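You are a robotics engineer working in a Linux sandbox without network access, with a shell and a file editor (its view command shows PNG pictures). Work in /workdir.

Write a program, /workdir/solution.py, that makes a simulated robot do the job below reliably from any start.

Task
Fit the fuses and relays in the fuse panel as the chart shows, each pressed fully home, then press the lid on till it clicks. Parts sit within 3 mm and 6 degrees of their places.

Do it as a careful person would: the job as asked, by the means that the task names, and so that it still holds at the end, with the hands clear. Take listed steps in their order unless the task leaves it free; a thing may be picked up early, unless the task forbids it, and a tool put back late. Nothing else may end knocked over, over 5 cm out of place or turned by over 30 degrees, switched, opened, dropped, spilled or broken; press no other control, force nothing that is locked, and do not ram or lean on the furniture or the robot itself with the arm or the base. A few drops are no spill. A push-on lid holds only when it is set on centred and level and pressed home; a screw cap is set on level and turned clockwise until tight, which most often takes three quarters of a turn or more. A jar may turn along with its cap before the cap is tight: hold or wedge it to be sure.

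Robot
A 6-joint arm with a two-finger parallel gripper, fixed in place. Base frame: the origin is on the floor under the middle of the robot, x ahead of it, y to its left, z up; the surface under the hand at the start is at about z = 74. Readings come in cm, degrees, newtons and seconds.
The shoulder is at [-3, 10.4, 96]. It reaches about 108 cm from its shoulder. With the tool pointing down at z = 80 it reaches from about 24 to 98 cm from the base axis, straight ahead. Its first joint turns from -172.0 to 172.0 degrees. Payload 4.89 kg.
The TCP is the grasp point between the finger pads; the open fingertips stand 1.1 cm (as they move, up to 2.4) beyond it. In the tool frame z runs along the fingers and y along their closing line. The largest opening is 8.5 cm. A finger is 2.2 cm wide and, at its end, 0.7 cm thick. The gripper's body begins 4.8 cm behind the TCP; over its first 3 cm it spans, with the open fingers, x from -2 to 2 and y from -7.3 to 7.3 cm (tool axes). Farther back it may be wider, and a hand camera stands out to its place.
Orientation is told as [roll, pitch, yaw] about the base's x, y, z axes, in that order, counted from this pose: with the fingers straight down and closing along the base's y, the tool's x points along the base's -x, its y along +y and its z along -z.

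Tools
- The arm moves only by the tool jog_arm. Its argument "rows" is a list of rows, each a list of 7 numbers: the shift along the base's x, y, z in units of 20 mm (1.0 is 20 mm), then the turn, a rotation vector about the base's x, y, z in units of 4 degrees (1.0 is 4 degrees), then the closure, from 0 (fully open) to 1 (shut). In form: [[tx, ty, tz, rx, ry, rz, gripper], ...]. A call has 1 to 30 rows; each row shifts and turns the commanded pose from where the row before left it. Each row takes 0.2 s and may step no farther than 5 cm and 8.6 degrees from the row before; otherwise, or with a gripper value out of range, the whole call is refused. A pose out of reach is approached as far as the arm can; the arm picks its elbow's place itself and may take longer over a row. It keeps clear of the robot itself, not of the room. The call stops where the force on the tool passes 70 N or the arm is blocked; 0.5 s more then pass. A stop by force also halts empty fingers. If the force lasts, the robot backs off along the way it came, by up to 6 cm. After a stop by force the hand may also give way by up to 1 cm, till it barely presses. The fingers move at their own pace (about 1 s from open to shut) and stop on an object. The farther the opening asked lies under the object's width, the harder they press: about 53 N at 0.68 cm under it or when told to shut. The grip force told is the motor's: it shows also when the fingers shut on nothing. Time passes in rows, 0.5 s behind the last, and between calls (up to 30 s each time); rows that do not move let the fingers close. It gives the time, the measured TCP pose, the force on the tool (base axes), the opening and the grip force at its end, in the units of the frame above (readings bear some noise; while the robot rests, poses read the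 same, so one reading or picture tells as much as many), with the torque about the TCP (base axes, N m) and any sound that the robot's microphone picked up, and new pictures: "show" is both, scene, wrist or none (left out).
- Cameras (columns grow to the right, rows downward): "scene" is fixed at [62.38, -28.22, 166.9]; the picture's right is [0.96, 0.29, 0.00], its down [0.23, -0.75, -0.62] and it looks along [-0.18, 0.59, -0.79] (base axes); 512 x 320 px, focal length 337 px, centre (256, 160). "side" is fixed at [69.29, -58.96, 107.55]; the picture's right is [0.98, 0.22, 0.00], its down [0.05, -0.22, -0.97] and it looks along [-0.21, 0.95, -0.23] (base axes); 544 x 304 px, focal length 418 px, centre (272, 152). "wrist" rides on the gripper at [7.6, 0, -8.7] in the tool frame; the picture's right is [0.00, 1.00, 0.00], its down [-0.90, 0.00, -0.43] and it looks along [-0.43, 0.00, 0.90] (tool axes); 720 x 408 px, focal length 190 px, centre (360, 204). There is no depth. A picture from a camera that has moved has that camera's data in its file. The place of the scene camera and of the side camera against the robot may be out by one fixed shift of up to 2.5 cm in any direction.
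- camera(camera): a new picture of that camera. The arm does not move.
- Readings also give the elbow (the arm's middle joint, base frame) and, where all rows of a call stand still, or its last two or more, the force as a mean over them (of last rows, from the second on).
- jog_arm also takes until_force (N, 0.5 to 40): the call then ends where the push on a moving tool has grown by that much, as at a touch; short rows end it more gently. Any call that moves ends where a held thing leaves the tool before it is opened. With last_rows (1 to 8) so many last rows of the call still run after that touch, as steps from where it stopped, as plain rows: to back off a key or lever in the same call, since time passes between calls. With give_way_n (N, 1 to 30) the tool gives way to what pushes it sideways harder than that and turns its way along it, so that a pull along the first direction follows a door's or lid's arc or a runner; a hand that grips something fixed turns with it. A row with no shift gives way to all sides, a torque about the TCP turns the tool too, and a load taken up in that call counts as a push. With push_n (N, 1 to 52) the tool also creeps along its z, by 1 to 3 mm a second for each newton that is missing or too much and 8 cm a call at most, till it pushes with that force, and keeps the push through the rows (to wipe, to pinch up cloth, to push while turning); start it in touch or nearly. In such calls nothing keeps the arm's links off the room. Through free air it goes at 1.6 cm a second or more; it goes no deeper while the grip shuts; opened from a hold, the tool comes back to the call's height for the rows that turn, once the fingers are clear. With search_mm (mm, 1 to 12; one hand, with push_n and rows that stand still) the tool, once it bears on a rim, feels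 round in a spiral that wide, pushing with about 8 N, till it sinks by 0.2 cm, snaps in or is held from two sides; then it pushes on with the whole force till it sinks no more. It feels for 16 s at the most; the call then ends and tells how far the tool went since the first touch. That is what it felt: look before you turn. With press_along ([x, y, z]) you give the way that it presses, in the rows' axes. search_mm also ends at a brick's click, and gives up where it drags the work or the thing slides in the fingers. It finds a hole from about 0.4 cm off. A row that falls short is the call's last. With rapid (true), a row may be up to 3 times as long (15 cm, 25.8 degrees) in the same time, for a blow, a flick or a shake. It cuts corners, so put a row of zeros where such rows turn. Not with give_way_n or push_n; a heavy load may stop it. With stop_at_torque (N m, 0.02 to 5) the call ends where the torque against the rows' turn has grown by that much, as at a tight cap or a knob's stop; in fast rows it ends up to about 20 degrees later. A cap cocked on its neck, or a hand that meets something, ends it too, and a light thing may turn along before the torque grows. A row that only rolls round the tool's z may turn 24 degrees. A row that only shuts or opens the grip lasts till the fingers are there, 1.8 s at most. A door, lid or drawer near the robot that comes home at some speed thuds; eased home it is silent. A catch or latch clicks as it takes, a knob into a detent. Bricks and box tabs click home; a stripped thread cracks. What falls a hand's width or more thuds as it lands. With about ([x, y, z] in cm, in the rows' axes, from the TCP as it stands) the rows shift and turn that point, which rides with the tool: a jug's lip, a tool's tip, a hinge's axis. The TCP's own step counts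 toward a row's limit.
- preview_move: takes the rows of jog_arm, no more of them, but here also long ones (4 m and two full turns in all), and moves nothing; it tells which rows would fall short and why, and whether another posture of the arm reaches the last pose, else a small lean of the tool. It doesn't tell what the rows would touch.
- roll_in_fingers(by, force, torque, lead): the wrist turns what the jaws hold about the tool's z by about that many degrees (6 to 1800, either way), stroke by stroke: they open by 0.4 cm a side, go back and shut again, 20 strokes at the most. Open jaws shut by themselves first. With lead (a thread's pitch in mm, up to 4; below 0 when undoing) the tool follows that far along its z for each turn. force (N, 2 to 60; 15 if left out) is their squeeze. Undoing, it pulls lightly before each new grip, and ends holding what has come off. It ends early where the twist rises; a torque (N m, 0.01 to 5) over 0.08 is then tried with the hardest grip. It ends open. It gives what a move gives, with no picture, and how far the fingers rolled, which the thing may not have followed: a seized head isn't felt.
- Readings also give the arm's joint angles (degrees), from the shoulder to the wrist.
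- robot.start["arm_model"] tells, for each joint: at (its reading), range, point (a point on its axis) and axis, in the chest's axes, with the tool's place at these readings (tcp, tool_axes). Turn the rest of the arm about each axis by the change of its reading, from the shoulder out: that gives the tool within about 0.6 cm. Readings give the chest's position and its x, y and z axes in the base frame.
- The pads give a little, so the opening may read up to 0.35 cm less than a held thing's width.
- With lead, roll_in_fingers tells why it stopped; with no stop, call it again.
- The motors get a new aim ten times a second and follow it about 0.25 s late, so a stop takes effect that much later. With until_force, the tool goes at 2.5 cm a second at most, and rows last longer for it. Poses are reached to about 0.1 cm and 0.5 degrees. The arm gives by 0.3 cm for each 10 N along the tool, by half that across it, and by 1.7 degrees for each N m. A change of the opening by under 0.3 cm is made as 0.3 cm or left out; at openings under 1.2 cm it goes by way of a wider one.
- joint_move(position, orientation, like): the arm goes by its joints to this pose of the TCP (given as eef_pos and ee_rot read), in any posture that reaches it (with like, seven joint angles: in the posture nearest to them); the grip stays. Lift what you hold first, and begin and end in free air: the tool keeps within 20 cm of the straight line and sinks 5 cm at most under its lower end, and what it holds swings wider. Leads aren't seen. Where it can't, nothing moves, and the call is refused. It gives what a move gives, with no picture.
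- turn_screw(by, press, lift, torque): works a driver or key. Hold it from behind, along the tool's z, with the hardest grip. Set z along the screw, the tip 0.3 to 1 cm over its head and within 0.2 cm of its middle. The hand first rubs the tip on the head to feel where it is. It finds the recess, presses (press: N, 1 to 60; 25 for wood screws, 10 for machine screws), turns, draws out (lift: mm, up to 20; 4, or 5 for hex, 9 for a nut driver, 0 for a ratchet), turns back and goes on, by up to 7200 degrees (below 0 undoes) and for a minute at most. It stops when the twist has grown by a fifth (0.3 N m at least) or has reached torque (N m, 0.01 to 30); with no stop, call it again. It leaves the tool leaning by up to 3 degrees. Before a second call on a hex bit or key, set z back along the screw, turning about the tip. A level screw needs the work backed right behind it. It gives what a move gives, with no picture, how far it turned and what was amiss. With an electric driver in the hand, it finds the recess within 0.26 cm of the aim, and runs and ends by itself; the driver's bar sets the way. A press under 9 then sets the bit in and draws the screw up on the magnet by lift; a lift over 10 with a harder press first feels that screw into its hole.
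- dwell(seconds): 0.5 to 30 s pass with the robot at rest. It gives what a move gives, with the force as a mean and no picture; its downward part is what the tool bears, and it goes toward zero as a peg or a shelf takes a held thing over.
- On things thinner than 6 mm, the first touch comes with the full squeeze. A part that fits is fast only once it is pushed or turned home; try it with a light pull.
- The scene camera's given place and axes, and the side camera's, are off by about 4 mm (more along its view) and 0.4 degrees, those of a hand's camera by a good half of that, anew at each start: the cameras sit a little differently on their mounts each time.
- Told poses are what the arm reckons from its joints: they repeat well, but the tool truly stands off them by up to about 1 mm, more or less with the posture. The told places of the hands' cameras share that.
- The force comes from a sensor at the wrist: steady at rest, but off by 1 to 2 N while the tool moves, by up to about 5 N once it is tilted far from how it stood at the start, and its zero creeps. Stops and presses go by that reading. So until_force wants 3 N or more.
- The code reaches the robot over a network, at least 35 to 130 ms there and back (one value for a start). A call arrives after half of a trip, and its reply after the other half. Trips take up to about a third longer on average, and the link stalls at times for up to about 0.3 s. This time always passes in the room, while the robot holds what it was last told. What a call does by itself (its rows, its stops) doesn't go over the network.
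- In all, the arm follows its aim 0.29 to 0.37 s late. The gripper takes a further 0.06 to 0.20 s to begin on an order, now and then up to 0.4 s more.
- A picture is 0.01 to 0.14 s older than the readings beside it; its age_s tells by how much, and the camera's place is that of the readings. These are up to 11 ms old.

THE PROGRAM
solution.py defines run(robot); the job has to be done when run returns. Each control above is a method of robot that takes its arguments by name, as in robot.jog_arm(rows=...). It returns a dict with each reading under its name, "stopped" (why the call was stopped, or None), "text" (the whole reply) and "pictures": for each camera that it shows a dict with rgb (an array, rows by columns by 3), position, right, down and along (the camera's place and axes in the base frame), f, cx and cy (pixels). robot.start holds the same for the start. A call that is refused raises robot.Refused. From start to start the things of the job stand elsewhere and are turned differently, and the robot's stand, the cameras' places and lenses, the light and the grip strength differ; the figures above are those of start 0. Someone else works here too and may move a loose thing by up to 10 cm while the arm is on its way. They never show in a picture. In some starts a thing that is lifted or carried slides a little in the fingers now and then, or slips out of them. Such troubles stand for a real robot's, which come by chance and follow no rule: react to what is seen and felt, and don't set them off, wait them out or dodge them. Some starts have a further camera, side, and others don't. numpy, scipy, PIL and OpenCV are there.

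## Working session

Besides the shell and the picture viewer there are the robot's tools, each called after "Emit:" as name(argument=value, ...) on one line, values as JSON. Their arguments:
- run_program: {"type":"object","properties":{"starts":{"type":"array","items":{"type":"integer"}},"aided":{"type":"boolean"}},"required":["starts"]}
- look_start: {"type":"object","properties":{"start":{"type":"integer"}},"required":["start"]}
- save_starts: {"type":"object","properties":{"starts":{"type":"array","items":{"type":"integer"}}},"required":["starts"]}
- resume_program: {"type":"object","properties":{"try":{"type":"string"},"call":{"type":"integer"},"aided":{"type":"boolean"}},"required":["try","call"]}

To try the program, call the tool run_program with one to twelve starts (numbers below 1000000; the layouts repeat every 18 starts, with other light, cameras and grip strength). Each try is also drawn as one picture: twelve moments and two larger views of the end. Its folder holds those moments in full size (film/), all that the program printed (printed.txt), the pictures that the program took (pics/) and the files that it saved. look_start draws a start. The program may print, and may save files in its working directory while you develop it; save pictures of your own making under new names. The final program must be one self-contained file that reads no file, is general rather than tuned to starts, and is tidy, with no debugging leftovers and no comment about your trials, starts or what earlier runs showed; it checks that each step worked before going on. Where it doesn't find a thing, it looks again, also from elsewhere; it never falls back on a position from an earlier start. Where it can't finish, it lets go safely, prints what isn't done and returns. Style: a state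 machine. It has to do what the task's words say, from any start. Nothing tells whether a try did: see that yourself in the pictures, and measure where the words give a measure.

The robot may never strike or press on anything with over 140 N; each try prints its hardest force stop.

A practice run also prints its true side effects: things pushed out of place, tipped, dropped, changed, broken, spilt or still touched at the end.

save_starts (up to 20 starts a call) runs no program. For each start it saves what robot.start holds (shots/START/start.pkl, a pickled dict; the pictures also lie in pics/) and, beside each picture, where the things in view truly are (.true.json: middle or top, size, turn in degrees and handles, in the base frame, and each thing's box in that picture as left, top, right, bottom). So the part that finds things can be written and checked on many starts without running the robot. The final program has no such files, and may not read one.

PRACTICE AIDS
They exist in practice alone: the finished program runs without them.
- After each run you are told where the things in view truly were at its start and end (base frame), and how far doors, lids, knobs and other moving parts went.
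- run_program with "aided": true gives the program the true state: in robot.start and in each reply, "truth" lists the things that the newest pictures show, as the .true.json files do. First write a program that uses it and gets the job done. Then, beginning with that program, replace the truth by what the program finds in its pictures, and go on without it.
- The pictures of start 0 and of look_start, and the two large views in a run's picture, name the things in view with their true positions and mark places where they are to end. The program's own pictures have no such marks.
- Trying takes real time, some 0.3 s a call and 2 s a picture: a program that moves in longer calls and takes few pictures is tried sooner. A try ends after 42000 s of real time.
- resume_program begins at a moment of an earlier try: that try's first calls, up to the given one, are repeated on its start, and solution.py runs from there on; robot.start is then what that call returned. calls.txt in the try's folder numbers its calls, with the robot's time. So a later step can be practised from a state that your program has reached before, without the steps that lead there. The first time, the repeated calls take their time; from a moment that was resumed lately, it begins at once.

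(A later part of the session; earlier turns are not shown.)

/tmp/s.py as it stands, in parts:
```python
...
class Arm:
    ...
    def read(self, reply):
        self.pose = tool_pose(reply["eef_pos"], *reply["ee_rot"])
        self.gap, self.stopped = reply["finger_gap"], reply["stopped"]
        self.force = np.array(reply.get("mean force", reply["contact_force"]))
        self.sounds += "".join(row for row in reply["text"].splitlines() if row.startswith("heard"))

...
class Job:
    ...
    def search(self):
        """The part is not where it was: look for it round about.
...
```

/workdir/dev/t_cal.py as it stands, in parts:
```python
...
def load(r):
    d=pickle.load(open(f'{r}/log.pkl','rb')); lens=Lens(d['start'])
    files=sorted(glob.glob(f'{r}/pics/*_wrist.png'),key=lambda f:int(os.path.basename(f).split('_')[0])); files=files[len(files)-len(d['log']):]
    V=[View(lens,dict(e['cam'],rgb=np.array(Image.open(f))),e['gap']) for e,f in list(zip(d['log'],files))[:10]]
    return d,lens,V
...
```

```bash
cd /workdir && sed -n 360,700p src/70_job.py; cat dev/tail_log.py dev/tail_run.py dev/opt.py
```

```text
            if grasp is None:
                part.setbacks += 1
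                return self.drag if len(self.part_views) > 1 else self.choose
            hover = shift(*-APPROACH * grasp.way_in(part.pose)) @ part.pose @ grasp.tool
            distance, angle = gap_between(arm.pose, hover)
            self.travel(hover, grasp.opening)
            if looks == 3 or (looks and distance < 1.5 and angle < 15):
                break
            if not self.refit(self.part_views[-2:] + [arm.picture()]):
                part.setbacks += 1
                return self.choose
        self.note("grasp", purpose.__name__, grasp.axis, grasp.opening, grasp.merit, angle_between((part.pose @ grasp.tool)[:3, 2], -Z))
        return purpose if self.close_on(grasp) else self.choose

    def drag(self):
        """The part cannot be taken where it lies: slide it to a handier place with the fingertips."""
        arm, part = self.arm, self.part
        touch, stroke = next(drags(part, arm, self.scene), (None, None))
        if touch is None:
            part.setbacks += 2
            return self.choose
        self.note("drag", stroke, angle_between(touch[:3, 2], -Z))
        self.travel(shift(z=APPROACH) @ touch, SHUT)
        arm.move(shift(z=1.4) @ touch, 1.0)
        if arm.feel(shift(z=-0.4) @ touch, 0.15, 4):
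            arm.follow(line(arm.aim, shift(*stroke) @ arm.aim, 0.5), push_n=8, press_along=[0, 0, -1])
            part.pose = shift(*(arm.pose - touch)[:2, 3]) @ part.pose
        arm.aim = arm.pose
        arm.rise(APPROACH)
        return self.choose

    def set_down(self, places):
        """Put the part on the table at the first of these places that is free."""
        arm, scene = self.arm, self.scene
        T = self.free_place(self.grasp, places)
        if T is None:
            return self.put_back
        self.travel(shift(z=3) @ T @ self.grasp.tool)
        self.measure_hold(arm.picture())
        goal = T @ self.grasp.tool
        arm.move(shift(z=1.5) @ goal, 1.0)
        if arm.feel(shift(z=-0.2) @ goal, 0.13, 3):
            if self.height_over(T) > 0.6:
                scene.bumps += Boxes.of(block(*T[:2, 3], 2, 2, scene.table, scene.table + 0.5))
                raise Blocked("the place is not free")
            arm.rise(0.1)
        self.let_go()
        return self.choose

    def lay(self):
        """Lay the part in the open, where it can be taken in a better way."""
        places = lying_places(self.arm, self.scene, self.part)
        return self.set_down(places + [shift(z=0.3) @ T for T in places])

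    def stand(self):
        """Stand the part on its pins, so that it can be taken from above."""
        arm, scene, part = self.arm, self.scene, self.part
        places = standing_places(arm, scene, part)
        if part.shape is RELAY:
            return self.set_down(places)
        for width in (0.4, 0.7):
            T = self.free_place(self.grasp, places)
            if T is not None:
                T = self.line_up(T, FUSE_RACK, scene.panel @ RACKS_ON_PANEL[FUSE_RACK], 2.2)
            if T is None:
                break
            arm.move(shift(z=1.5) @ T @ self.grasp.tool, 0.5)
            if not arm.feel(shift(z=-1.0) @ T @ self.grasp.tool, 0.13, 3):
                break
            if self.height_over(T) > 0.1:
                self.note("rack touch", (inverse(scene.panel) @ (self.held_pose - T))[:3, 3])
                arm.seek(9, width)
            self.note("rack", (inverse(scene.panel) @ (self.held_pose - T))[:3, 3], arm.force)
            if self.height_over(T) < 0.4 and self.gripping(self.grasp):
                arm.rise(0.15)
                self.let_go()
                return self.choose
            arm.rise(2)
        part.setbacks += 1
        return self.lay

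    def insert(self):
        """Feel the part's pins into its socket and push it home."""
        arm, scene, part = self.arm, self.scene, self.part
        pins = part.shape.pin_length
        for width in (0.3, 0.5):
            T = self.free_place(self.grasp, socket_places(scene, part))
            if T is not None:
                T = self.line_up(T, PANEL, scene.panel, pins + 1.5)
            if T is None:
                break
            arm.move(shift(z=pins + 0.7) @ T @ self.grasp.tool, 0.5)
            arm.sounds = ""
            arm.feel(shift(z=pins - 0.3) @ T @ self.grasp.tool, 0.12, 4)
            self.note("touch", (inverse(scene.panel) @ (self.held_pose - T))[:3, 3])
            self.mark()
            arm.seek(25, width)
            self.note("sought", (inverse(scene.panel) @ (self.held_pose - T))[:3, 3], arm.force, arm.sounds)
            if not self.gripping(self.grasp):
                raise Blocked("the fingers lost their hold")
            if arm.clicked or self.height_over(T) < pins - 0.3:
                for force in (28,) if arm.clicked else (38, 32):
                    arm.feel(shift(z=-2.2) @ arm.aim, 0.14, force)
                self.note("pushed", (inverse(scene.panel) @ (self.held_pose - T))[:3, 3], arm.force, arm.sounds)
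                self.let_go()
                part.socket = scene.socket_at(T)
                return self.confirm
            arm.rise(2)
        part.setbacks += 1
        return self.stand

    def seat_error(self, part, views):
        """How high a part stands over its seat in these views (None if it is not upright in its socket)."""
        scene, seat = self.scene, self.scene.seat(part.socket)
        panel = fit_edges(PANEL, scene.panel, views, (0.15, 0.15, 0.1, 0.1, 0.1, 0.3), scene.loose_things(), reaches=(3,))
        seat = panel.pose @ inverse(scene.panel) @ seat
        screens = scene.things(part)
        fits = [fit_edges(part.shape, shift(z=up) @ seat, views, (0.05, 0.05, 0.2, 1, 1, 1), screens, reaches=(3,))
                for up in (0, 0.45, 0.9)]
        sure, height = max((sureness(part.shape, part.colour, fit, views, screens), (fit.pose - seat)[2, 3]) for fit in fits)
        self.note("seated", part.name, sure, height)
        return height if sure > 0.4 else None

    def confirm(self):
        """See that the part stands in its socket, and press on it unless it was heard to go home."""
        arm, scene, part = self.arm, self.scene, self.part
        seat, clicked = scene.seat(part.socket), arm.clicked
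        part.pose = seat
        arm.opening = FULL_GAP
        height = self.seat_error(part, [self.look_at(part.middle, 15, 0, -15)])
        if height is None:
            height = self.seat_error(part, [self.look_at(part.middle, 15, yaw, -15) for yaw in (-50, 50)])
        if height is not None and clicked and height < 2 * ALMOST_HOME:
            return self.choose
        for _ in range(3):
            if height is not None and -0.5 < height < part.shape.pin_length - 0.2:
                height = self.press_on(apply(seat, part.shape.size * Z))
                if arm.clicked or abs(height) < ALMOST_HOME:
                    return self.choose
        part.socket = None
        part.setbacks += 1
        return self.choose

    def check_panel(self):
        """See that every part is still down in its socket before the lid hides them."""
        scene = self.scene
        self.count("the parts do not stay in their sockets", 6)
        self.arm.opening = FULL_GAP
        views = [self.look_at(apply(scene.panel, (x, 0, SOCKET_TOP)), 17, yaw, -12) for x, yaw in ((6, 25), (-6, -25))]
        for part in scene.parts:
            height = self.seat_error(part, views)
            if (height is None or height > 1.5 * ALMOST_HOME) and not self.counts[part]:
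                self.counts[part] += 1
                self.part, self.arm.sounds = part, ""
                return self.confirm
        return self.find_lid

    # The lid

    def find_lid(self):
        """Look at the lid where it was last seen, then farther afield."""
        scene = self.scene
        again = self.count("the lid could not be found or fitted", 10)
        self.arm.opening = FULL_GAP
        places = [scene.lid.middle] if scene.lid else []
        for place in places + list(apply(scene.panel, level_points((-32, 0, 32), (12, -16), 0))):
            views = [self.look_at(place, 27, yaw + 15 * (again % 3), -10) for yaw in (-45, 30)]
            found = False
            if scene.lid:
                fit = fit_edges(LID, scene.lid.pose, views, (1, 1, 1, 5, 5, 5), scene.fixtures(), reaches=(10, 5, 3))
                self.note("lid refit", fit.support(), fit.firmness())
                if fit.firmness() > 0.6:
                    scene.lid.pose, found = fit.pose, True
            if found or self.place_lid(views, place, 22):
                scene.lid.pose = lid_facing(scene.lid.pose, views)
                self.part, self.part_views = scene.lid, views
                return self.take_lid
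        return self.find_lid

    def take_lid(self):
        """Hover over the lid, look once more, then grip its rib."""
        arm, scene, lid = self.arm, self.scene, self.part
        obstacles = scene.obstacles(lid)
        for way, grasp in itertools.product((0, 180), lid_grasps()):
            seat = scene.panel @ shift(z=LID_SEAT) @ turn(Z, way)
            if has_room(arm, lid.pose, grasp, obstacles) and self.free_place(grasp, [seat]) is not None:
                break
        else:
            raise Stuck("the lid is out of reach")
        self.travel(shift(z=APPROACH) @ lid.pose @ grasp.tool, grasp.opening)
        view = arm.picture()
        fit = fit_edges(LID, lid.pose, self.part_views + [view], (0.3, 0.3, 0.2, 0.5, 0.5, 1), scene.fixtures(), reaches=(5, 3))
        now = fit_edges(LID, fit.pose, [view], (0.1, 0.1, 0.1, 0.3, 0.3, 0.3), scene.fixtures(), reaches=(3,))
        self.note("lid hover", fit.support(), now.support(), (fit.pose - lid.pose)[:3, 3], grasp.axis, way, angle_between((lid.pose @ grasp.tool)[:3, 2], -Z))
        if now.support() < 0.4:
            return self.find_lid
        lid.pose = fit.pose
        return self.set_lid if self.close_on(grasp) else self.find_lid

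    def set_lid(self):
        """Set the lid on the panel, centred and level, and push it down."""
        arm, scene = self.arm, self.scene
        step = DECK - LID_SEAT
        for width in (0.4, 0.7):
            T = self.free_place(self.grasp, [scene.panel @ shift(z=LID_SEAT) @ turn(Z, way) for way in (0, 180)])
            if T is None:
                break
            self.travel(shift(z=6.5) @ T @ self.grasp.tool)
            if not self.measure_hold(arm.picture()):
                break
            arm.move(shift(z=6.5) @ T @ self.grasp.tool, 1.0)
            arm.sounds = ""
            self.mark()
            if not arm.feel(shift(z=step + 0.6) @ T @ self.grasp.tool, 0.4, 5):
                arm.feel(shift(z=-0.5) @ T @ self.grasp.tool, 0.12, 5)
            self.note("touch", (inverse(scene.panel) @ (self.held_pose - T))[:3, 3], arm.sounds)
            if step / 2 < self.height_over(T) < step + 0.4:
                arm.seek(20, width)
                self.note("sought", (inverse(scene.panel) @ (self.held_pose - T))[:3, 3], arm.force, arm.sounds)
            if self.height_over(T) < step - 0.15:
                if not arm.clicked:
                    arm.feel(shift(z=-2.2) @ arm.aim, 0.12, 40)
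                self.note("pushed", (inverse(scene.panel) @ (self.held_pose - T))[:3, 3], arm.force, arm.sounds)
                self.let_go()
                return self.check_lid
            arm.rise(6)
        return self.put_back

    def check_lid(self):
        """See that the lid sits square on the panel, and press on it unless it was heard to click."""
        arm, scene, lid = self.arm, self.scene, self.part
        seat, clicked = scene.panel @ shift(z=LID_SEAT), arm.clicked
        arm.opening = FULL_GAP
        views = [self.look_at(lid.middle, 27, yaw, -20) for yaw in (-40, 40)]
        fit = fit_edges(LID, lid.pose, views, (0.3, 0.3, 0.4, 2, 2, 2), reaches=(5, 3))
        lid.pose = fit.pose
        distance, angle = min((gap_between(seat @ turn(Z, way), fit.pose) for way in (0, 180)), key=lambda gap: gap[1])
        self.note("lid check", fit.support(), (inverse(seat) @ fit.pose)[:3, 3], angle, clicked)
        if fit.support() < 0.4 or distance > 1.0 or angle > 3:
            return self.find_lid
        for _ in range(3):
            if clicked:
                self.lid_on = True
                return self.finish
            height = self.press_on(apply(seat, RIB_TOP * Z))
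            clicked = arm.clicked or abs(height) < ALMOST_HOME / 2
        return self.find_lid

    # When something goes wrong, and the end

    def recover(self):
        """After a move that was stopped or refused: see what the hand holds, get clear and go on."""
        arm, scene = self.arm, self.scene
        self.count("too many moves went wrong", 60)
        if self.grasp:
            arm.grip(arm.opening)
            if not self.gripping(self.grasp):
                return self.dropped
        if self.part:
            self.part.setbacks += 1
        arm.follow(line(arm.aim, shift(z=3) @ arm.aim, 1.0))
        if self.grasp:
            return self.put_back
        if not self.calibrated:
            return self.overview
        if not all(scene.wanted):
            return self.read_chart
        return self.find_lid if self.part and self.part is scene.lid else self.choose

    def dropped(self):
        """The part has left the fingers: it should be somewhere below them."""
        part, T = self.part, self.held_pose
        part.pose = shift(z=self.scene.table - lowest(part.shape.solid.at(T))) @ T
        self.hold(None)
        self.arm.follow(line(self.arm.aim, shift(z=APPROACH) @ self.arm.aim, 1.0))
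        return self.find_lid if part.shape is LID else self.search

    def put_back(self):
        """Put what the hand holds down where it was taken, or else straight below."""
        arm, goal = self.arm, self.taken_at
        self.part.setbacks += 1
        try:
            self.travel(shift(z=3) @ goal)
        except Blocked:
            goal = shift(z=self.scene.table - lowest(arm.load.at(arm.aim))) @ arm.aim
        arm.grip(arm.opening)
        if not self.gripping(self.grasp):
            return self.dropped
        if arm.feel(shift(z=-0.2) @ goal, 0.15, 4):
            arm.rise(0.1)
        self.let_go()
        return self.find_lid if self.part.shape is LID else self.choose

    def finish(self):
        """Let go of anything still held, lift the hand clear and tell how the job stands."""
        arm, scene = self.arm, self.scene
        with suppress(Blocked, arm.robot.Refused):
            if self.grasp:
                self.put_back()
            arm.opening = FULL_GAP
            arm.rise(max(1, scene.table + 22 - arm.pose[2, 3]), 3.0)
        if self.lid_on:
            print("All fuses and relays are in their sockets and the lid is on.")
        else:
            empty = [f"{scene.wanted[k] or 'unread'} {NAMES[SOCKETS[k][0]]}" for k in scene.open_sockets()]
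            print(f"Not finished: {self.trouble}. The lid is not on. Not fitted: {', '.join(empty) or 'nothing'}.")

    def step(self, state):
        """Run a state and give the next."""
        try:
            return state()
        except (Blocked, self.arm.robot.Refused, ValueError) as trouble:
            self.note("blocked:", trouble, __import__("traceback").format_exc() if isinstance(trouble, ValueError) else "")
            return self.recover
        except Stuck as trouble:
            self.trouble = trouble
            return self.finish

    def note(self, *things):
        pass

    def mark(self):
        pass


def run(robot):
    job = Job(robot)
    state = job.overview
    while state:
        state = job.step(state)

import pickle, time
np.set_printoptions(precision=2, suppress=True, linewidth=160)
LOG = []
class Spy:
    def __init__(s, robot): s.r = robot; s.start = robot.start; s.Refused = robot.Refused; s.n = 0; s.last = robot.start; s.gap = robot.start['finger_gap']; s.pics = 0; s.clock = 0
    def __getattr__(s, name):
        def call(**k):
            o = getattr(s.r, name)(**k); s.n += 1; s.last = o; s.clock = o.get('clock', s.clock); s.gap = o.get('finger_gap', s.gap)
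            if 'wrist' in o['pictures']:
                s.pics += 1; LOG.append(dict(n=s.n, pic=s.pics, gap=s.gap, cam={k: v for k, v in o['pictures']['wrist'].items() if k != 'rgb'}, truth=o.get('truth'), tag=TAG[0]))
            return o
        return call
TAG = ['']

import os, io, sys, traceback
G = globals()
class Pk(pickle.Pickler):
    def persistent_id(s, o):
        if isinstance(o, (type, Shape)):
            for k, v in G.items():
                if v is o and (isinstance(o, Shape) or o.__module__ == Shape.__module__): return k
        if isinstance(o, Spy): return 'ROBOT'
class Un(pickle.Unpickler):
    def persistent_load(s, k): return G[k]
View.__getstate__ = lambda v: dict(vars(v), rgb=v.rgb.astype(np.uint8), maps={})
View.__setstate__ = lambda v, d: vars(v).update(d, rgb=d['rgb'].astype(np.float32))
OUT = open('trace.txt', 'w')
def say(*a):
    print(*[round(float(x), 2) if isinstance(x, (float, np.floating)) else x for x in a], file=OUT, flush=True)
def snap(job, state, robot):
    with open(f'state_{robot.n}.pkl', 'wb') as f: Pk(f).dump((job, state))
def note(job, *a): say('   ', *a)
Job.note = note
def mark(job): say('   mark', job.arm.robot.n); snap(job, None, job.arm.robot)
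Job.mark = mark
_follow = Arm.follow
def follow(arm, poses, rest=2, **k):
    r = _follow(arm, poses, rest, **k)
    extra = [l for l in arm.robot.last['text'].split('\n') if not l.startswith(('clock', 'eef_pos', 'ee_rot', 'contact_force', 'torque', 'finger_gap', 'grasp_force', 'joint angles', 'elbow', 'chest', 'mean force', 'truth', 'joints allow', 'stops so far'))]
    if any(extra): say('      call', arm.robot.n, ' | '.join(extra).replace('the force on the tool changed by as much as was asked','touch').replace('; the commanded pose now lies on the row\'s line, as far along as the tool got','')[:400], arm.force)
    return r
Arm.follow = follow
def run(robot):
    global ROBOT
    ROBOT = robot = Spy(robot); t0 = time.time(); job = None
    try:
        if 'arm_model' in robot.start and robot.start['clock'] < 0.1: job = Job(robot); state = job.overview
        else:
            job, state = Un(open(RESUME, 'rb')).load(); robot.n = int(RESUME.split('_')[-1][:-4])
            if 'eef_pos' in robot.start: job.arm.read(robot.start)
            state = resumed(job, state)
        while state and not STOP(job, robot):
            TAG[0] = state.__name__
            if state.__name__ in SNAP: snap(job, state, robot)
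            p = job.part
            say(f'{robot.n} pic {robot.pics} t {robot.clock} {state.__name__}', *([p.name, 'set', p.setbacks, 'mv', p.moves] if p and state.__name__ != 'choose' else []))
            state = STEP(job, state)
    except Exception:
        say(traceback.format_exc()); print(traceback.format_exc()[-700:])
    finally:
        pickle.dump(dict(log=LOG, start=START(robot), res=dict(gains=job.arm.lens.gains, offset=job.arm.lens.offset, panel=job.scene.panel, chart=job.scene.chart, lid=job.scene.lid and job.scene.lid.pose)), open('log.pkl', 'wb'))
        print('calls', robot.n, 'pics', robot.pics, 'wall', round(time.time() - t0), 'cpu', round(time.process_time()))
def START(robot): return robot.start if 'arm_model' in robot.start and 'wrist' in robot.start['pictures'] else pickle.load(open(os.path.dirname(RESUME) + '/log.pkl', 'rb'))['start']
def STEP(job, state): return job.step(state)
def resumed(job, state): return state
def STOP(job, robot): return False
SNAP = ('choose', 'find_lid')
RESUME = ''
def STOP(job, robot): return robot.clock > 5000
```

```bash
cd /workdir && cp -r src src_020 && ls runs | tail -30 | tr '\n' ' '; python3 - <<'P'
import pickle,glob
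d=pickle.load(open('runs/020_start56/log.pkl','rb'))
L=[e for e in d['log'] if e['tag']=='check_panel']
print(len(L)); 
import pprint; pprint.pprint(L[0]['truth'][:4])
P
awk 'length>120{print FILENAME": "FNR": "length}' src/*.py | wc -l; which pyflakes flake8 pylint; python3 -c "import pyflakes" 
```

```text
017_start33 017_start34 017_start35 017_start38 017_start40 017_start41 017_start42 017_start43 017_start45 017_start46 018_start47 018_start48 018_start49 018_start50 018_start51 018_start52 019_start53 019_start54 019_start55 019_start56 019_start57 019_start58 020_start47 020_start54 020_start55 020_start56 020_start59 020_start60 020_start61 020_start63 2
[{'centre': [53.4, 51.4, 79.2],
  'foot_top_z': [77.3, 81.1],
  'name': 'black relay',
  'size': [2.8, 2.8, 3.8],
  'tilt': 1,
  'yaw': -45.0},
 {'centre': [57.2, 47.6, 79.1],
  'foot_top_z': [77.2, 81.0],
  'name': 'brown relay',
  'size': [2.8, 2.8, 3.8],
  'tilt': 0,
  'yaw': -45.0},
 {'centre': [61.0, 43.7, 79.2],
  'foot_top_z': [77.3, 81.2],
  'name': 'purple relay',
  'size': [2.8, 2.8, 3.8],
  'tilt': 4,
  'yaw': -45.0},
 {'centre': [64.8, 40.0, 79.1],
  'foot_top_z': [77.3, 81.0],
  'name': 'white relay',
  'size': [2.8, 2.8, 3.8],
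  'tilt': 0,
  'yaw': -45.0}]
20which: no pyflakes in (/usr/local/sbin:/usr/local/bin:/usr/sbin:/usr/bin:/sbin:/bin)
which: no flake8 in (/usr/local/sbin:/usr/local/bin:/usr/sbin:/usr/bin:/sbin:/bin)
which: no pylint in (/usr/local/sbin:/usr/local/bin:/usr/sbin:/usr/bin:/sbin:/bin)
Traceback (most recent call last):
  File "<string>", line 1, in <module>
    import pyflakes
ModuleNotFoundError: No module named 'pyflakes'
```

```bash
cd /workdir && python3 - <<'P'
import pickle,glob,collections
C=collections.defaultdict(collections.Counter)
rows=[]
for r in sorted(glob.glob('runs/01[5-9]_*')+glob.glob('runs/020_*')):
    try: d=pickle.load(open(r+'/log.pkl','rb'))
    except Exception as e: continue
    L=[e for e in d['log'] if e['tag']=='check_panel' and e['truth']]
    if not L: continue
    for t in L[-1]['truth']:
        k='relay' if t['name'].endswith('relay') else 'fuse' if 'fuse' in t['name'] and t['size'][0]<4 else None
        if k:
            C[k+' z'][t['centre'][2]]+=1; C[k+' tilt'][t['tilt']]+=1; C[k+' yaw'][round((t['yaw']+45+45)%90-45)]+=1
            if t['tilt']>=4 or t['centre'][2]>79.25: rows.append((r,t['name'],t['centre'],t['tilt'],t['yaw']))
for k in C: print(k,sorted(C[k].items()))
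for r in rows: print(r)
P
```

```text
relay z [(79.1, 103), (79.2, 80), (79.3, 1)]
relay tilt [(0, 76), (1, 53), (2, 31), (3, 19), (4, 5)]
relay yaw [(-1, 2), (0, 179), (1, 3)]
fuse z [(78.8, 1), (78.9, 550), (79.0, 1)]
fuse tilt [(0, 534), (1, 16), (2, 2)]
fuse yaw [(0, 552)]
('runs/015_start23', 'brown relay', [60.8, 29.9, 79.2], 4, -45.0)
('runs/017_start33', 'white relay', [61.4, 36.5, 79.2], 4, -45.0)
('runs/017_start41', 'black relay', [57.0, 33.8, 79.3], 4, -45.0)
('runs/017_start46', 'purple relay', [71.6, 33.1, 79.2], 4, -45.0)
('runs/020_start56', 'purple relay', [61.0, 43.7, 79.2], 4, -45.0)
```

```bash
cd /workdir && python3 - <<'P'
import pickle,glob,re
for r,name in [('runs/015_start23','brown relay'),('runs/017_start33','white relay'),('runs/017_start41','black relay'),('runs/017_start46','purple relay'),('runs/020_start56','purple relay')]:
    T=open(r+'/trace.txt').read().split('\n')
    idx=[i for i,l in enumerate(T) if ' insert '+name in l][-1]
    print('==',r)
    print('\n'.join(l[:200] for l in T[idx-4:idx+16]))
    d=pickle.load(open(r+'/log.pkl','rb'))
    n=int(T[idx].split()[0])
    print([(e['n'],e['tag'],[(t['centre'][2],t['tilt']) for t in e['truth'] or [] if t['name']==name]) for e in d['log'] if n-10<=e['n']<n+30])
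P
```

```text
== runs/015_start23
    key 2.32
    refit 3 0.82 0.81 [ 25.95 -16.94   2.44] [0. 0. 1.]
    key 2.36
    grasp insert 0 4.0 1.79 0.01
701 pic 153 t 1753.9 insert brown relay set 0 mv 2
    hold [-0.02  0.03  0.07] [ 0.01 -0.07  0.02] 0.69 2.81
    line up [-0.   -0.06 -0.04] 0.77
      call 705 stopped in row 9: touch [2.2 0.6 0.1]
    touch [0.09 0.1  1.07]
   mark 705
      call 706 the tool went since the first touch: [0.3, 0.09, -0.45] | stopped in row 3: it sank and bears again, or is held from two sides; the commanded pose is now the measured one [0.75 0.85 9.5
    sought [0.13 0.13 0.49] [0.75 0.85 9.57] 
      call 707 heard: snap | stopped in row 16: touch [-4.2 -0.6  4. ]
    pushed [0.12 0.12 0.13] [-4.2 -0.6  4. ] heard: snap
709 pic 154 t 1785.9 confirm brown relay set 0 mv 2
    seated brown relay 0.83 0.23
712 pic 155 t 1794.5 choose
712 pic 155 t 1794.5 inspect green fuse set 0 mv 0
    refit 1 0.93 0.94 [31.95 14.68  0.43] [-0.15  0.99 -0.  ]
714 pic 156 t 1798.9 take green fuse set 0 mv 0
[(692, 'inspect', [(75.9, 0)]), (694, 'inspect', [(75.9, 0)]), (696, 'take', [(75.9, 0)]), (703, 'insert', [(81.7, 0)]), (712, 'confirm', [(79.2, 4)]), (714, 'inspect', [(79.2, 4)]), (716, 'take', [(79.2, 4)]), (724, 'lay', [(79.2, 4)]), (730, 'inspect', [(79.2, 4)])]
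== runs/017_start33
    key 2.51
    refit 3 0.98 1.0 [-32.02 -14.99   2.44] [-0. -0.  1.]
    key 2.33
    grasp insert 0 4.0 1.79 0.0
292 pic 73 t 736.1 insert white relay set 0 mv 3
    hold [0.05 0.04 0.01] [ 0.03 -0.05  0.03] 0.94 2.81
    line up [ 0.   -0.06 -0.05] 0.82
      call 297 stopped in row 9: touch [ 0.6 -0.1 -0.2]
    touch [0.07 0.08 1.06]
   mark 297
      call 298 the tool went since the first touch: [0.25, 0.14, -0.49] | stopped in row 3: it sank and bears again, or is held from two sides; the commanded pose is now the measured one [-0.12 -0.52 
    sought [0.09 0.17 0.47] [-0.12 -0.52  8.27] 
      call 299 stopped in row 13: touch [-5.3 -0.5  1.8]
      call 300 heard: snap | stopped in row 12: touch [-3.2 -0.1 -4.6]
    pushed [0.08 0.14 0.17] [-3.2 -0.1 -4.6] heard: snap
302 pic 74 t 767.8 confirm white relay set 0 mv 3
    seated white relay 1.03 0.33
305 pic 75 t 776.2 choose
305 pic 75 t 776.2 inspect green fuse set 0 mv 0
    refit 1 0.92 0.92 [ -5.05 -12.76   0.44] [0.77 0.64 0.  ]
[(283, 'inspect', [(75.9, 0)]), (285, 'inspect', [(75.9, 0)]), (287, 'take', [(75.9, 0)]), (295, 'insert', [(81.7, 0)]), (305, 'confirm', [(79.2, 4)]), (307, 'inspect', [(79.2, 4)]), (309, 'take', [(79.2, 4)]), (316, 'lay', [(79.2, 4)])]
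== runs/017_start41
    key 1.95
    refit 3 0.95 1.03 [ 31.98 -22.98   2.43] [ 0. -0.  1.]
    key 1.98
    grasp insert 0 4.0 1.8 0.0
503 pic 114 t 1171.9 insert black relay set 0 mv 2
    hold [-0.08  0.02  0.09] [0.01 0.03 0.02] 0.81 2.81
    line up [ 0.02 -0.09 -0.04] 0.76
      call 507 stopped in row 9: touch [ 0.5 -0.5  0.3]
    touch [ 0.04 -0.02  0.98]
   mark 507
      call 508 the tool went since the first touch: [0.08, -0.21, -0.44] | stopped in row 3: it sank and bears again, or is held from two sides; the commanded pose is now the measured one [-0.68  0.37
    sought [ 0.09 -0.03  0.48] [-0.68  0.37  8.87] 
      call 509 heard: snap [-6.8  0.6 36.1]
      call 510 stopped in row 12: touch [-3.7 -0.8  6.3]
    pushed [ 0.05  0.17 -0.3 ] [-3.7 -0.8  6.3] heard: snap
512 pic 115 t 1202.3 confirm black relay set 0 mv 2
    seated black relay 0.92 0.31
515 pic 116 t 1210.6 choose
515 pic 116 t 1210.6 inspect white relay set 0 mv 0
    refit 2 0.94 0.93 [-20.32 -15.62   1.39] [-0.02 -1.   -0.  ]
[(494, 'inspect', [(75.9, 0)]), (496, 'inspect', [(75.9, 0)]), (498, 'take', [(75.9, 0)]), (505, 'insert', [(81.7, 0)]), (515, 'confirm', [(79.3, 4)]), (517, 'inspect', [(79.3, 4)]), (519, 'inspect', [(79.3, 4)]), (521, 'take', [(79.3, 4)]), (528, 'lay', [(79.3, 4)])]
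== runs/017_start46
    key 1.97
    refit 3 0.89 0.96 [ 17.89 -15.04   2.45] [0. 0. 1.]
    key 1.96
    grasp insert 0 4.0 1.8 0.01
176 pic 47 t 453.5 insert purple relay set 0 mv 2
    hold [-0.02 -0.01  0.01] [ 0.03  0.09 -0.02] 0.73 2.79
    line up [ 0.02 -0.04 -0.01] 0.78
      call 180 stopped in row 9: touch [-0.8  0.4  0.2]
    touch [-0.01 -0.03  1.03]
   mark 180
      call 181 the tool went since the first touch: [-0.01, -0.3, -0.43] | stopped in row 3: it sank and bears again, or is held from two sides; the commanded pose is now the measured one [-1.25  0.72
    sought [ 0.05 -0.08  0.54] [-1.25  0.72  8.52] 
      call 182 heard: snap | stopped in row 16: touch [-4.3 -0.2  4.1]
      call 183 stopped in row 12: touch [-4.1  0.   3.4]
    pushed [ 0.05 -0.03  0.15] [-4.1  0.   3.4] heard: snap
185 pic 48 t 480.5 confirm purple relay set 0 mv 2
    seated purple relay 0.89 0.04
187 pic 49 t 481.9 choose
187 pic 49 t 481.9 inspect blue fuse set 0 mv 0
    refit 1 0.85 0.84 [19.6   9.26  0.78] [-0.4  -0.91  0.13]
[(167, 'inspect', [(75.9, 0)]), (169, 'inspect', [(75.9, 0)]), (171, 'take', [(75.9, 0)]), (178, 'insert', [(81.7, 0)]), (187, 'confirm', [(79.2, 4)]), (189, 'inspect', [(79.2, 4)]), (191, 'take', [(79.2, 4)]), (199, 'stand', [(79.2, 4)])]
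== runs/020_start56
    key 2.21
    refit 3 0.88 0.94 [ -0.02 -14.94   2.45] [-0.  0.  1.]
    key 2.21
    grasp insert 1 4.0 1.69 0.0
502 pic 130 t 1469.0 insert purple relay set 0 mv 2
    hold [-0.02  0.01  0.  ] [-0.02 -0.05 -0.01] 0.88 2.81
    line up [0.04 0.01 0.03] 0.82
      call 507 stopped in row 9: touch [-0.4 -0.9  0.4]
    touch [ 0.02 -0.08  0.99]
   mark 507
      call 508 the tool went since the first touch: [-0.01, -0.29, -0.36] | stopped in row 3: it sank and bears again, or is held from two sides; the commanded pose is now the measured one [-0.54 -0.9
    sought [ 0.06 -0.12  0.6 ] [-0.54 -0.99  7.85] 
      call 509 heard: snap | stopped in row 16: touch [-3.   0.1 -2.9]
      call 510 stopped in row 14: touch [-0.8  0.1  2.6]
    pushed [ 0.08 -0.08  0.12] [-0.8  0.1  2.6] heard: snap
512 pic 131 t 1499.0 confirm purple relay set 0 mv 2
    seated purple relay 0.79 0.06
514 pic 132 t 1504.5 choose
514 pic 132 t 1504.5 inspect yellow fuse set 0 mv 0
    refit 1 0.97 0.98 [ 24.74 -13.41   0.46] [ 0.48  0.88 -0.  ]
[(493, 'inspect', [(75.9, 0)]), (495, 'inspect', [(75.9, 0)]), (497, 'take', [(75.9, 0)]), (505, 'insert', [(81.7, 0)]), (514, 'confirm', [(79.2, 4)]), (516, 'inspect', [(79.2, 4)]), (518, 'take', [(79.2, 4)]), (526, 'lay', [(79.2, 4)])]
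```

```bash
cd /workdir && cat > dev/t_tilt.py <<'P'
import pickle,glob,re,numpy as np,sys
def vec(l): return np.array(re.search(r'\[([^\]]*)\]',l).group(1).replace(',',' ').split(),float)
rows=[]
for r in sorted(sum((glob.glob('/workdir/runs/'+g) for g in sys.argv[1:]),[])):
    try: d=pickle.load(open(r+'/log.pkl','rb'))
    except Exception: continue
    T=open(r+'/trace.txt').read().split('\n')
    L=[e for e in d['log'] if e['tag']=='check_panel' and e['truth']]
    if not L: continue
    for t in L[-1]['truth']:
        if not t['name'].endswith('relay'): continue
        idx=[i for i,l in enumerate(T) if ' insert '+t['name'] in l]
        if not idx: continue
        blk=[]
        for l in T[idx[-1]+1:]:
            if not l.startswith(' '): break
            blk.append(l)
        g=lambda k:[vec(l) for l in blk if l.strip().startswith(k)]
        if not g('pushed'): continue
        went=[vec(l) for l in blk if 'went since' in l]
        ax=[l for l in T[idx[-1]-3:idx[-1]] if 'grasp insert' in l]
        rows.append((t['tilt'],t['centre'][2],g('touch')[-1],g('sought')[-1],g('pushed')[-1],went[-1] if went else np.zeros(3),ax[0].split()[2] if ax else '?',r[-11:],t['name']))
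rows.sort(key=lambda r:r[0])
for k in range(7):
    R=[r for r in rows if r[0]==k]
    if not R: continue
    print('tilt',k,len(R),'touch z %.2f'%np.mean([r[2][2] for r in R]),'|touch| %.2f'%np.mean([np.hypot(*r[2][:2]) for r in R]),'|sought| %.2f'%np.mean([np.hypot(*r[3][:2]) for r in R]),'|pushed| %.2f'%np.mean([np.hypot(*r[4][:2]) for r in R]),'|went| %.2f'%np.mean([np.hypot(*r[5][:2]) for r in R]),'|sought-touch| %.2f'%np.mean([np.hypot(*(r[3]-r[2])[:2]) for r in R]), 'sought z %.2f'%np.mean([r[3][2] for r in R]))
for r in rows[:25]+rows[-25:]: print(*r)
P
python3 dev/t_tilt.py '01[5-9]_*' '020_*'
```

```text
tilt 0 76 touch z 1.06 |touch| 0.06 |sought| 0.11 |pushed| 0.12 |went| 0.13 |sought-touch| 0.07 sought z 0.36
tilt 1 53 touch z 1.04 |touch| 0.07 |sought| 0.11 |pushed| 0.13 |went| 0.16 |sought-touch| 0.06 sought z 0.35
tilt 2 31 touch z 1.03 |touch| 0.07 |sought| 0.11 |pushed| 0.10 |went| 0.21 |sought-touch| 0.07 sought z 0.44
tilt 3 19 touch z 1.04 |touch| 0.07 |sought| 0.12 |pushed| 0.13 |went| 0.25 |sought-touch| 0.07 sought z 0.50
tilt 4 5 touch z 1.03 |touch| 0.08 |sought| 0.14 |pushed| 0.14 |went| 0.28 |sought-touch| 0.07 sought z 0.52
0 79.1 [0.07 0.02 0.99] [ 0.07 -0.03  0.43] [ 0.09  0.01 -0.17] [-0.06  0.01 -0.46] 1 015_start13 black relay
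0 79.1 [ 0.13 -0.02  1.02] [ 0.14 -0.02  0.52] [ 0.13  0.02 -0.03] [-0.02 -0.12 -0.43] 1 015_start13 purple relay
0 79.1 [-0.01 -0.02  1.16] [-0.07  0.13  0.05] [-0.06  0.15  0.03] [ 0.09  0.14 -1.14] 0 015_start16 white relay
0 79.1 [ 0.1  -0.05  1.05] [ 0.14 -0.07  0.62] [0.17 0.01 0.29] [ 0.11 -0.32 -0.36] 1 015_start17 black relay
0 79.1 [-0.03  0.01  1.01] [-0.03 -0.    0.04] [-0.03  0.01  0.02] [-0.05 -0.01 -0.9 ] 0 015_start17 white relay
0 79.1 [0.05 0.12 1.02] [0.15 0.15 0.45] [0.15 0.15 0.16] [ 0.27 -0.23 -0.45] 1 015_start20 black relay
0 79.1 [0.08 0.04 1.01] [0.09 0.03 0.06] [0.09 0.03 0.04] [ 0.01 -0.02 -0.88] 0 015_start21 brown relay
0 79.1 [0.08 0.   0.97] [ 0.06  0.02 -0.03] [ 0.06  0.01 -0.04] [ 0.   -0.02 -0.88] 0 015_start21 purple relay
0 79.1 [0.05 0.   1.19] [0.03 0.13 0.54] [0.04 0.15 0.04] [ 0.08  0.1  -0.64] 0 015_start29 black relay
0 79.1 [-0.   -0.02  1.26] [0.05 0.14 0.53] [0.04 0.15 0.13] [ 0.14  0.08 -0.73] 0 015_start29 brown relay
0 79.1 [0.04 0.   1.22] [0.02 0.14 0.43] [0.01 0.19 0.05] [ 0.07  0.13 -0.8 ] 0 015_start29 purple relay
0 79.1 [-0.1   0.03  1.02] [-0.1   0.05  0.01] [-0.1   0.04 -0.  ] [-0.01  0.03 -0.79] 1 015_start36 black relay
0 79.1 [-0.14  0.05  1.06] [-0.18  0.05  0.45] [-0.08  0.07 -0.18] [-0.21  0.16 -0.49] 1 015_start36 brown relay
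0 79.1 [-0.09 -0.02  0.95] [-0.11 -0.02 -0.02] [-0.11 -0.02 -0.03] [-0.06  0.05 -0.87] 0 015_start36 white relay
0 79.1 [ 0.02 -0.05  0.98] [-0.01 -0.05  0.38] [ 0.04  0.01 -0.03] [-0.04  0.04 -0.51] 0 016_start19 brown relay
0 79.1 [0.11 0.07 1.12] [0.17 0.13 0.57] [0.16 0.15 0.48] [ 0.31  0.   -0.43] 0 016_start19 purple relay
0 79.1 [0.   0.   1.26] [0.16 0.07 0.6 ] [0.16 0.06 0.1 ] [ 0.17 -0.05 -0.65] 0 016_start19 white relay
0 79.1 [ 0.06 -0.03  1.06] [ 0.12 -0.09  0.54] [ 0.1  -0.07  0.42] [ 0.06 -0.29 -0.44] 1 016_start22 black relay
0 79.1 [ 0.02 -0.06  0.95] [ 0.04 -0.06 -0.03] [ 0.04 -0.06 -0.03] [ 0.   -0.02 -0.82] 1 016_start22 brown relay
0 79.1 [-0.13  0.14  1.04] [-0.12  0.17  0.42] [-0.07  0.26 -0.11] [ 0.08  0.31 -0.44] 0 016_start24 black relay
0 79.1 [-0.02 -0.01  1.01] [-0.07  0.03  0.4 ] [-0.03  0.12 -0.44] [-0.03  0.03 -0.53] 0 016_start24 purple relay
0 79.1 [ 0.05 -0.01  1.24] [0.03 0.16 0.1 ] [0.02 0.18 0.06] [ 0.14  0.11 -1.13] 0 016_start25 brown relay
0 79.1 [0.02 0.05 0.89] [ 0.02  0.05 -0.1 ] [ 0.02  0.06 -0.11] [ 0.05  0.   -0.85] 0 016_start25 purple relay
0 79.1 [-0.08 -0.06  1.01] [-0.09 -0.06  0.08] [-0.08 -0.06  0.08] [-0.05  0.04 -0.82] 1 016_start27 black relay
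0 79.1 [-0.07 -0.01  1.06] [-0.05 -0.03  0.1 ] [-0.06 -0.03  0.09] [ 0.02  0.03 -0.81] 1 016_start27 brown relay
2 79.2 [-0.06 -0.01  1.03] [-0.15 -0.09  0.58] [-0.02 -0.05 -0.28] [-0.33 -0.01 -0.39] 1 020_start63 black relay
3 79.2 [-0.03  0.13  1.11] [-0.11  0.09  0.57] [-0.04  0.21  0.  ] [-0.25  0.1  -0.41] 0 015_start16 brown relay
3 79.2 [0.04 0.07 1.02] [0.07 0.1  0.13] [0.07 0.1  0.13] [ 0.24  0.09 -0.84] 0 015_start23 black relay
3 79.2 [-0.04  0.03  1.03] [-0.05 -0.03  0.53] [-0.05 -0.03  0.1 ] [-0.25 -0.19 -0.42] 1 015_start29 white relay
3 79.2 [ 0.11 -0.08  1.02] [ 0.12 -0.14  0.46] [ 0.1  -0.12  0.08] [-0.11 -0.25 -0.44] 1 016_start19 black relay
3 79.2 [-0.08  0.01  1.1 ] [-0.13  0.02  0.64] [-0.09  0.05  0.24] [-0.11  0.26 -0.39] 0 016_start27 white relay
3 79.2 [0.05 0.03 1.01] [0.02 0.08 0.51] [ 0.05  0.21 -0.24] [ 0.07  0.14 -0.47] 0 016_start39 black relay
3 79.2 [0.03 0.05 1.  ] [ 0.09 -0.02  0.57] [ 0.13  0.02 -0.31] [ 0.01 -0.26 -0.39] 1 017_start38 white relay
3 79.2 [0.   0.02 1.02] [ 0.05 -0.03  0.55] [ 0.05 -0.    0.15] [ 0.   -0.26 -0.39] 1 017_start40 brown relay
3 79.2 [ 0.08 -0.    1.05] [ 0.14 -0.02  0.54] [ 0.13  0.   -0.04] [ 0.12 -0.23 -0.43] 1 017_start41 brown relay
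3 79.2 [-0.01  0.03  1.01] [ 0.05 -0.01  0.51] [0.05 0.02 0.1 ] [-0.05 -0.23 -0.43] 0 017_start43 purple relay
3 79.2 [-0.04  0.13  1.13] [-0.05  0.17  0.62] [-0.05  0.16  0.21] [ 0.04  0.28 -0.44] 0 017_start46 white relay
3 79.2 [-0.05  0.17  0.99] [-0.06  0.21  0.13] [-0.06  0.21  0.13] [ 0.11  0.17 -0.72] 0 018_start48 purple relay
3 79.2 [ 0.01 -0.05  1.04] [ 0.05 -0.08  0.62] [ 0.05 -0.06  0.19] [ 0.02 -0.25 -0.36] 1 018_start49 brown relay
3 79.2 [-0.09 -0.01  1.06] [-0.08 -0.07  0.64] [-0.07 -0.04  0.16] [-0.09 -0.21 -0.35] 1 018_start49 purple relay
3 79.2 [0.06 0.04 1.06] [0.14 0.02 0.51] [0.11 0.06 0.12] [ 0.18 -0.15 -0.46] 0 018_start49 white relay
3 79.2 [0.04 0.   0.96] [ 0.09 -0.03  0.5 ] [0.07 0.   0.05] [ 0.02 -0.25 -0.44] 0 018_start50 black relay
3 79.2 [ 0.02 -0.02  0.99] [ 0.03 -0.08  0.46] [ 0.03 -0.01  0.01] [-0.09 -0.27 -0.45] 0 019_start57 brown relay
3 79.2 [0.   0.01 1.13] [0.03 0.2  0.52] [ 0.06  0.37 -0.35] [ 0.18  0.1  -0.6 ] 0 020_start59 brown relay
3 79.2 [ 0.06 -0.02  1.04] [ 0.11 -0.06  0.51] [ 0.1   0.11 -0.26] [ 0.05 -0.28 -0.49] 0 020_start59 purple relay
4 79.2 [0.09 0.1  1.07] [0.13 0.13 0.49] [0.12 0.12 0.13] [ 0.3   0.09 -0.45] 0 015_start23 brown relay
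4 79.2 [0.07 0.08 1.06] [0.09 0.17 0.47] [0.08 0.14 0.17] [ 0.25  0.14 -0.49] 0 017_start33 white relay
4 79.3 [ 0.04 -0.02  0.98] [ 0.09 -0.03  0.48] [ 0.05  0.17 -0.3 ] [ 0.08 -0.21 -0.44] 0 017_start41 black relay
4 79.2 [-0.01 -0.03  1.03] [ 0.05 -0.08  0.54] [ 0.05 -0.03  0.15] [-0.01 -0.3  -0.43] 0 017_start46 purple relay
4 79.2 [ 0.02 -0.08  0.99] [ 0.06 -0.12  0.6 ] [ 0.08 -0.08  0.12] [-0.01 -0.29 -0.36] 1 020_start56 purple relay
```

```bash
cd /workdir && cat dev/ed.py; awk 'length>120 && !/self.note/{print FILENAME": "FNR": "$0}' src/*.py; grep -n "70\.\|force" runs/01[5-9]*/trace.txt runs/020*/trace.txt | grep -i "passed\|70 N\|too high\|limit" | cut -c1-220 | head -20
```

```text
def sub(p,a,b,n=1):
    p='/workdir/src/'+p if '/' not in p else p
    s=open(p).read(); assert s.count(a)>=1,(p,a)
    if n: assert s.count(a)==n,(p,a,s.count(a))
    open(p,'w').write(s.replace(a,b))
def between(p,a,b,new):
    p='/workdir/src/'+p if '/' not in p else p
    s=open(p).read(); i=s.index(a); k=s.index(b,i); open(p,'w').write(s[:i]+new+s[k:])
M,S,P,J,A,V,F,PA,L='30_models.py 55_scene.py 65_planning.py 70_job.py 50_arm.py 40_vision.py 45_finding.py 47_parts.py 60_looking.py'.split()
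src/45_finding.py: 67:         face = apply(T, np.stack(np.meshgrid(np.arange(-9, 9, 0.2), side * np.arange(1.5, 6, 0.2), [LID_TOP]), -1))[:, :, 0]
src/55_scene.py: 69:         return np.hypot(*middle[:2]) > NEAREST and sum(fitted, self.fixtures()).distance(middle)[0] > shape.size.min() / 4
src/65_planning.py: 61:             if slant > (25 if skew or axis == 2 else 62) or arm.kinematics.links(T @ frame @ shift(z=-tip_length(width))) is None:
src/65_planning.py: 158:         if all(part.shape.solid.at(shift(*out + up * Z) @ part.pose).clearance(terminals) > 0.15 for up in (0.5, 1, 1.5)):
src/70_job.py: 52:         return look_from(self.arm, self.scene, viewpoints(self.arm, self.scene, target, distance, self.front + yaw, pitch))
src/70_job.py: 148:             T = tool_pose(top + 1.1 * np.sin(np.radians(-lean)) * Z, 0, lean, self.front + yaw) @ shift(z=-tip_length(SHUT))
src/70_job.py: 188:         fit = find_lid(views, middle * (1, 1, 0) + scene.table * Z, reach, scene.fixtures(), scene.lid and scene.lid.pose)
src/70_job.py: 249:         found = [(Part(shape, colour, T), sure) for shape in COLOURS for colour in COLOURS[shape] if scene.lacking(colour)
src/70_job.py: 292:         if sure < (0.6 if like_a_stain or len(views) == 1 else 0.48) or now < 0.3 or not self.scene.is_possible(part.shape, T):
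src/70_job.py: 338:                 for grasp in grasps(part, arm, scene, (1,) if part.shape is FUSE else (0, 1), suits_fitting(part.shape)):
src/70_job.py: 474:         panel = fit_edges(PANEL, scene.panel, views, (0.15, 0.15, 0.1, 0.1, 0.1, 0.3), scene.loose_things(), reaches=(3,))
src/70_job.py: 479:         sure, height = max((sureness(part.shape, part.colour, fit, views, screens), (fit.pose - seat)[2, 3]) for fit in fits)
src/70_job.py: 551:         fit = fit_edges(LID, lid.pose, self.part_views + [view], (0.3, 0.3, 0.2, 0.5, 0.5, 1), scene.fixtures(), reaches=(5, 3))
runs/015_start19/trace.txt:723:      call 1099 heard: snap | stopped in row 3: the force on the tool passed its limit at 70 N (the readings are from after the stop); the commanded pose is now the measured one [-10.14   1
runs/015_start23/trace.txt:275:      call 395 heard: snap | stopped in row 4: the force on the tool passed its limit at 70 N (the readings are from after the stop); the commanded pose is now the measured one [-6.69  1.89
runs/016_start24/trace.txt:236:      call 343 stopped in row 10: the force on the tool passed its limit at 74 N (the readings are from after the stop); the commanded pose is now the measured one [-3.  -2.3  3.7]
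runs/016_start39/trace.txt:683:      call 989 stopped in row 13: the force on the tool passed its limit at 70 N (the readings are from after the stop); the commanded pose is now the measured one [-5.4 -2.3  5.9]
runs/016_start62/trace.txt:41:      call 98 stopped in row 16: the force on the tool passed its limit at 72 N (the readings are from after the stop); the commanded pose is now the measured one [-7.3 -3.8  7.1]
runs/017_start34/trace.txt:323:      call 474 stopped in row 14: the force on the tool passed its limit at 74 N (the readings are from after the stop); the commanded pose is now the measured one [-1.9 -1.7  3.3]
runs/017_start34/trace.txt:581:      call 806 stopped in row 15: the force on the tool passed its limit at 72 N (the readings are from after the stop); the commanded pose is now the measured one [-3.2 -2.6  3. ]
runs/017_start43/trace.txt:546:      call 766 heard: snap | stopped in row 5: the force on the tool passed its limit at 70 N (the readings are from after the stop); the commanded pose is now the measured one [-3.   -0.74
runs/019_start57/trace.txt:445:      call 660 stopped in row 15: the force on the tool passed its limit at 72 N (the readings are from after the stop); the commanded pose is now the measured one [-4.9 -3.8  6.7]
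runs/019_start57/trace.txt:491:      call 736 heard: snap | stopped in row 3: the force on the tool passed its limit at 70 N (the readings are from after the stop); the commanded pose is now the measured one [-10.69  -4.
runs/019_start58/trace.txt:572:      call 800 the tool went since the first touch: [-0.99, -1.18, -1.44] | stopped in row 3: the force on the tool passed its limit at 70 N (the readings are from after the stop); the comm
```

```bash
cd /workdir && diff -r src src_020 && echo same; for f in 015_start19:723 016_start24:236 016_start62:41 017_start34:323 017_start43:546 019_start58:572; do r=${f%%:*}; n=${f##*:}; echo "== $r"; sed -n "$((n-6)),$((n+3))p" runs/$r/trace.txt | cut -c1-130,200-300; done
```

```text
same
== 015_start19
    sought [0.14 0.01 0.61] [-0.5   0.79  7.16] 
      call 1089 stopped in row 16: touch [-0.6  0.8  0. ]
    pushed [0.13 0.03 0.37] [-0.6  0.8  0. ] 
1091 pic 245 t 2531.9 confirm purple relay set 0 mv 2
    seated purple relay 0.82 0.41
      call 1096 stopped in row 17: touch [-0.7  1.4  0.4]
      call 1099 heard: snap | stopped in row 3: the force on the tool passed its limit at 70 N (the readings are from after the st]
    pressed 0.05 [-10.14   1.76  42.91] heard: snap
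1100 pic 246 t 2553.2 choose
1100 pic 246 t 2553.2 finish purple relay set 0 mv 2
== 016_start24
    line up [ 0.08 -0.09 -0.08] 0.79
      call 340 stopped in row 9: touch [ 1.5  4.6 -2.3]
    touch [-0.13  0.14  1.04]
   mark 340
      call 341 the tool went since the first touch: [0.08, 0.31, -0.44] [0.43 1.43 8.2 ]
    sought [-0.12  0.17  0.42] [0.43 1.43 8.2 ] 
      call 343 stopped in row 10: the force on the tool passed its limit at 74 N (the readings are from after the stop); the comma
    pushed [-0.07  0.26 -0.11] [-3.  -2.3  3.7] 
345 pic 79 t 885.1 confirm black relay set 0 mv 3
    seated black relay 0.77 0.46
== 016_start62
    line up [-0.01 -0.08 -0.02] 0.84
    touch [0.02 0.07 0.91]
   mark 95
      call 96 the tool went since the first touch: [-0.08, 0.03, -0.65] | stopped in row 3: it sank and bears again, or is held fr 11.4 ]
    sought [-0.07 -0.04  0.26] [-0.01  0.36 11.4 ] 
      call 97 heard: snap [-8.5 -2.8 35.6]
      call 98 stopped in row 16: the force on the tool passed its limit at 72 N (the readings are from after the stop); the comman
    pushed [-0.04  0.06 -0.57] [-7.3 -3.8  7.1] heard: snap
100 pic 38 t 294.1 confirm purple relay set 0 mv 2
    seated purple relay 0.91 0.04
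== 017_start34
      call 471 stopped in row 9: touch [ 0.1 -0.1  0.4]
    touch [ 0.01 -0.03  1.22]
   mark 471
      call 472 the tool went since the first touch: [0.16, 0.16, -0.7] | stopped in row 3: it sank and bears again, or is held fro 9.39]
    sought [-0.   0.2  0.5] [-0.29 -0.56  9.39] 
      call 473 heard: snap [-7.6 -2.9 35.9]
      call 474 stopped in row 14: the force on the tool passed its limit at 74 N (the readings are from after the stop); the comma
    pushed [ 0.02  0.31 -0.3 ] [-1.9 -1.7  3.3] heard: snap
476 pic 112 t 1161.3 confirm brown relay set 0 mv 3
    seated brown relay 0.83 0.03
== 017_start43
      call 757 stopped in row 16: touch [0.3 0.4 3. ]
      call 758 stopped in row 12: touch [0.2 0.3 3.2]
    pushed [ 0.02 -0.07  0.29] [0.2 0.3 3.2] 
760 pic 167 t 1922.4 confirm black relay set 0 mv 2
    seated black relay 0.78 0.14
      call 764 stopped in row 17: touch [-0.4  0.1  0.8]
      call 766 heard: snap | stopped in row 5: the force on the tool passed its limit at 70 N (the readings are from after the sto
    pressed 0.03 [-3.   -0.74 36.81] heard: snap
767 pic 168 t 1940.1 choose
767 pic 168 t 1940.1 inspect blue fuse set 0 mv 0
== 019_start58
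    sought [ 0.16 -0.99  2.04] [-3.17 -2.97 11.68] 
    hold [-0.01 -0.    0.01] [0.01 0.03 0.01] 0.7 0.88
    line up [-0.02 -0.01  0.07] 0.78
      call 799 stopped in row 3: touch [-2.3 -3.2  4.4]
    touch [ 0.02 -0.2   2.82]
   mark 799
      call 800 the tool went since the first touch: [-0.99, -1.18, -1.44] | stopped in row 3: the force on the tool passed its lim is now the measured one [-3.95 -4.4  12.11]
    sought [ 0.08 -1.6   1.39] [-3.95 -4.4  12.11] 
801 pic 183 t 1968.5 stand yellow fuse set 1 mv 3
    hold [-0.    0.    0.01] [-0.01  0.02  0.02] 0.74 0.88
```

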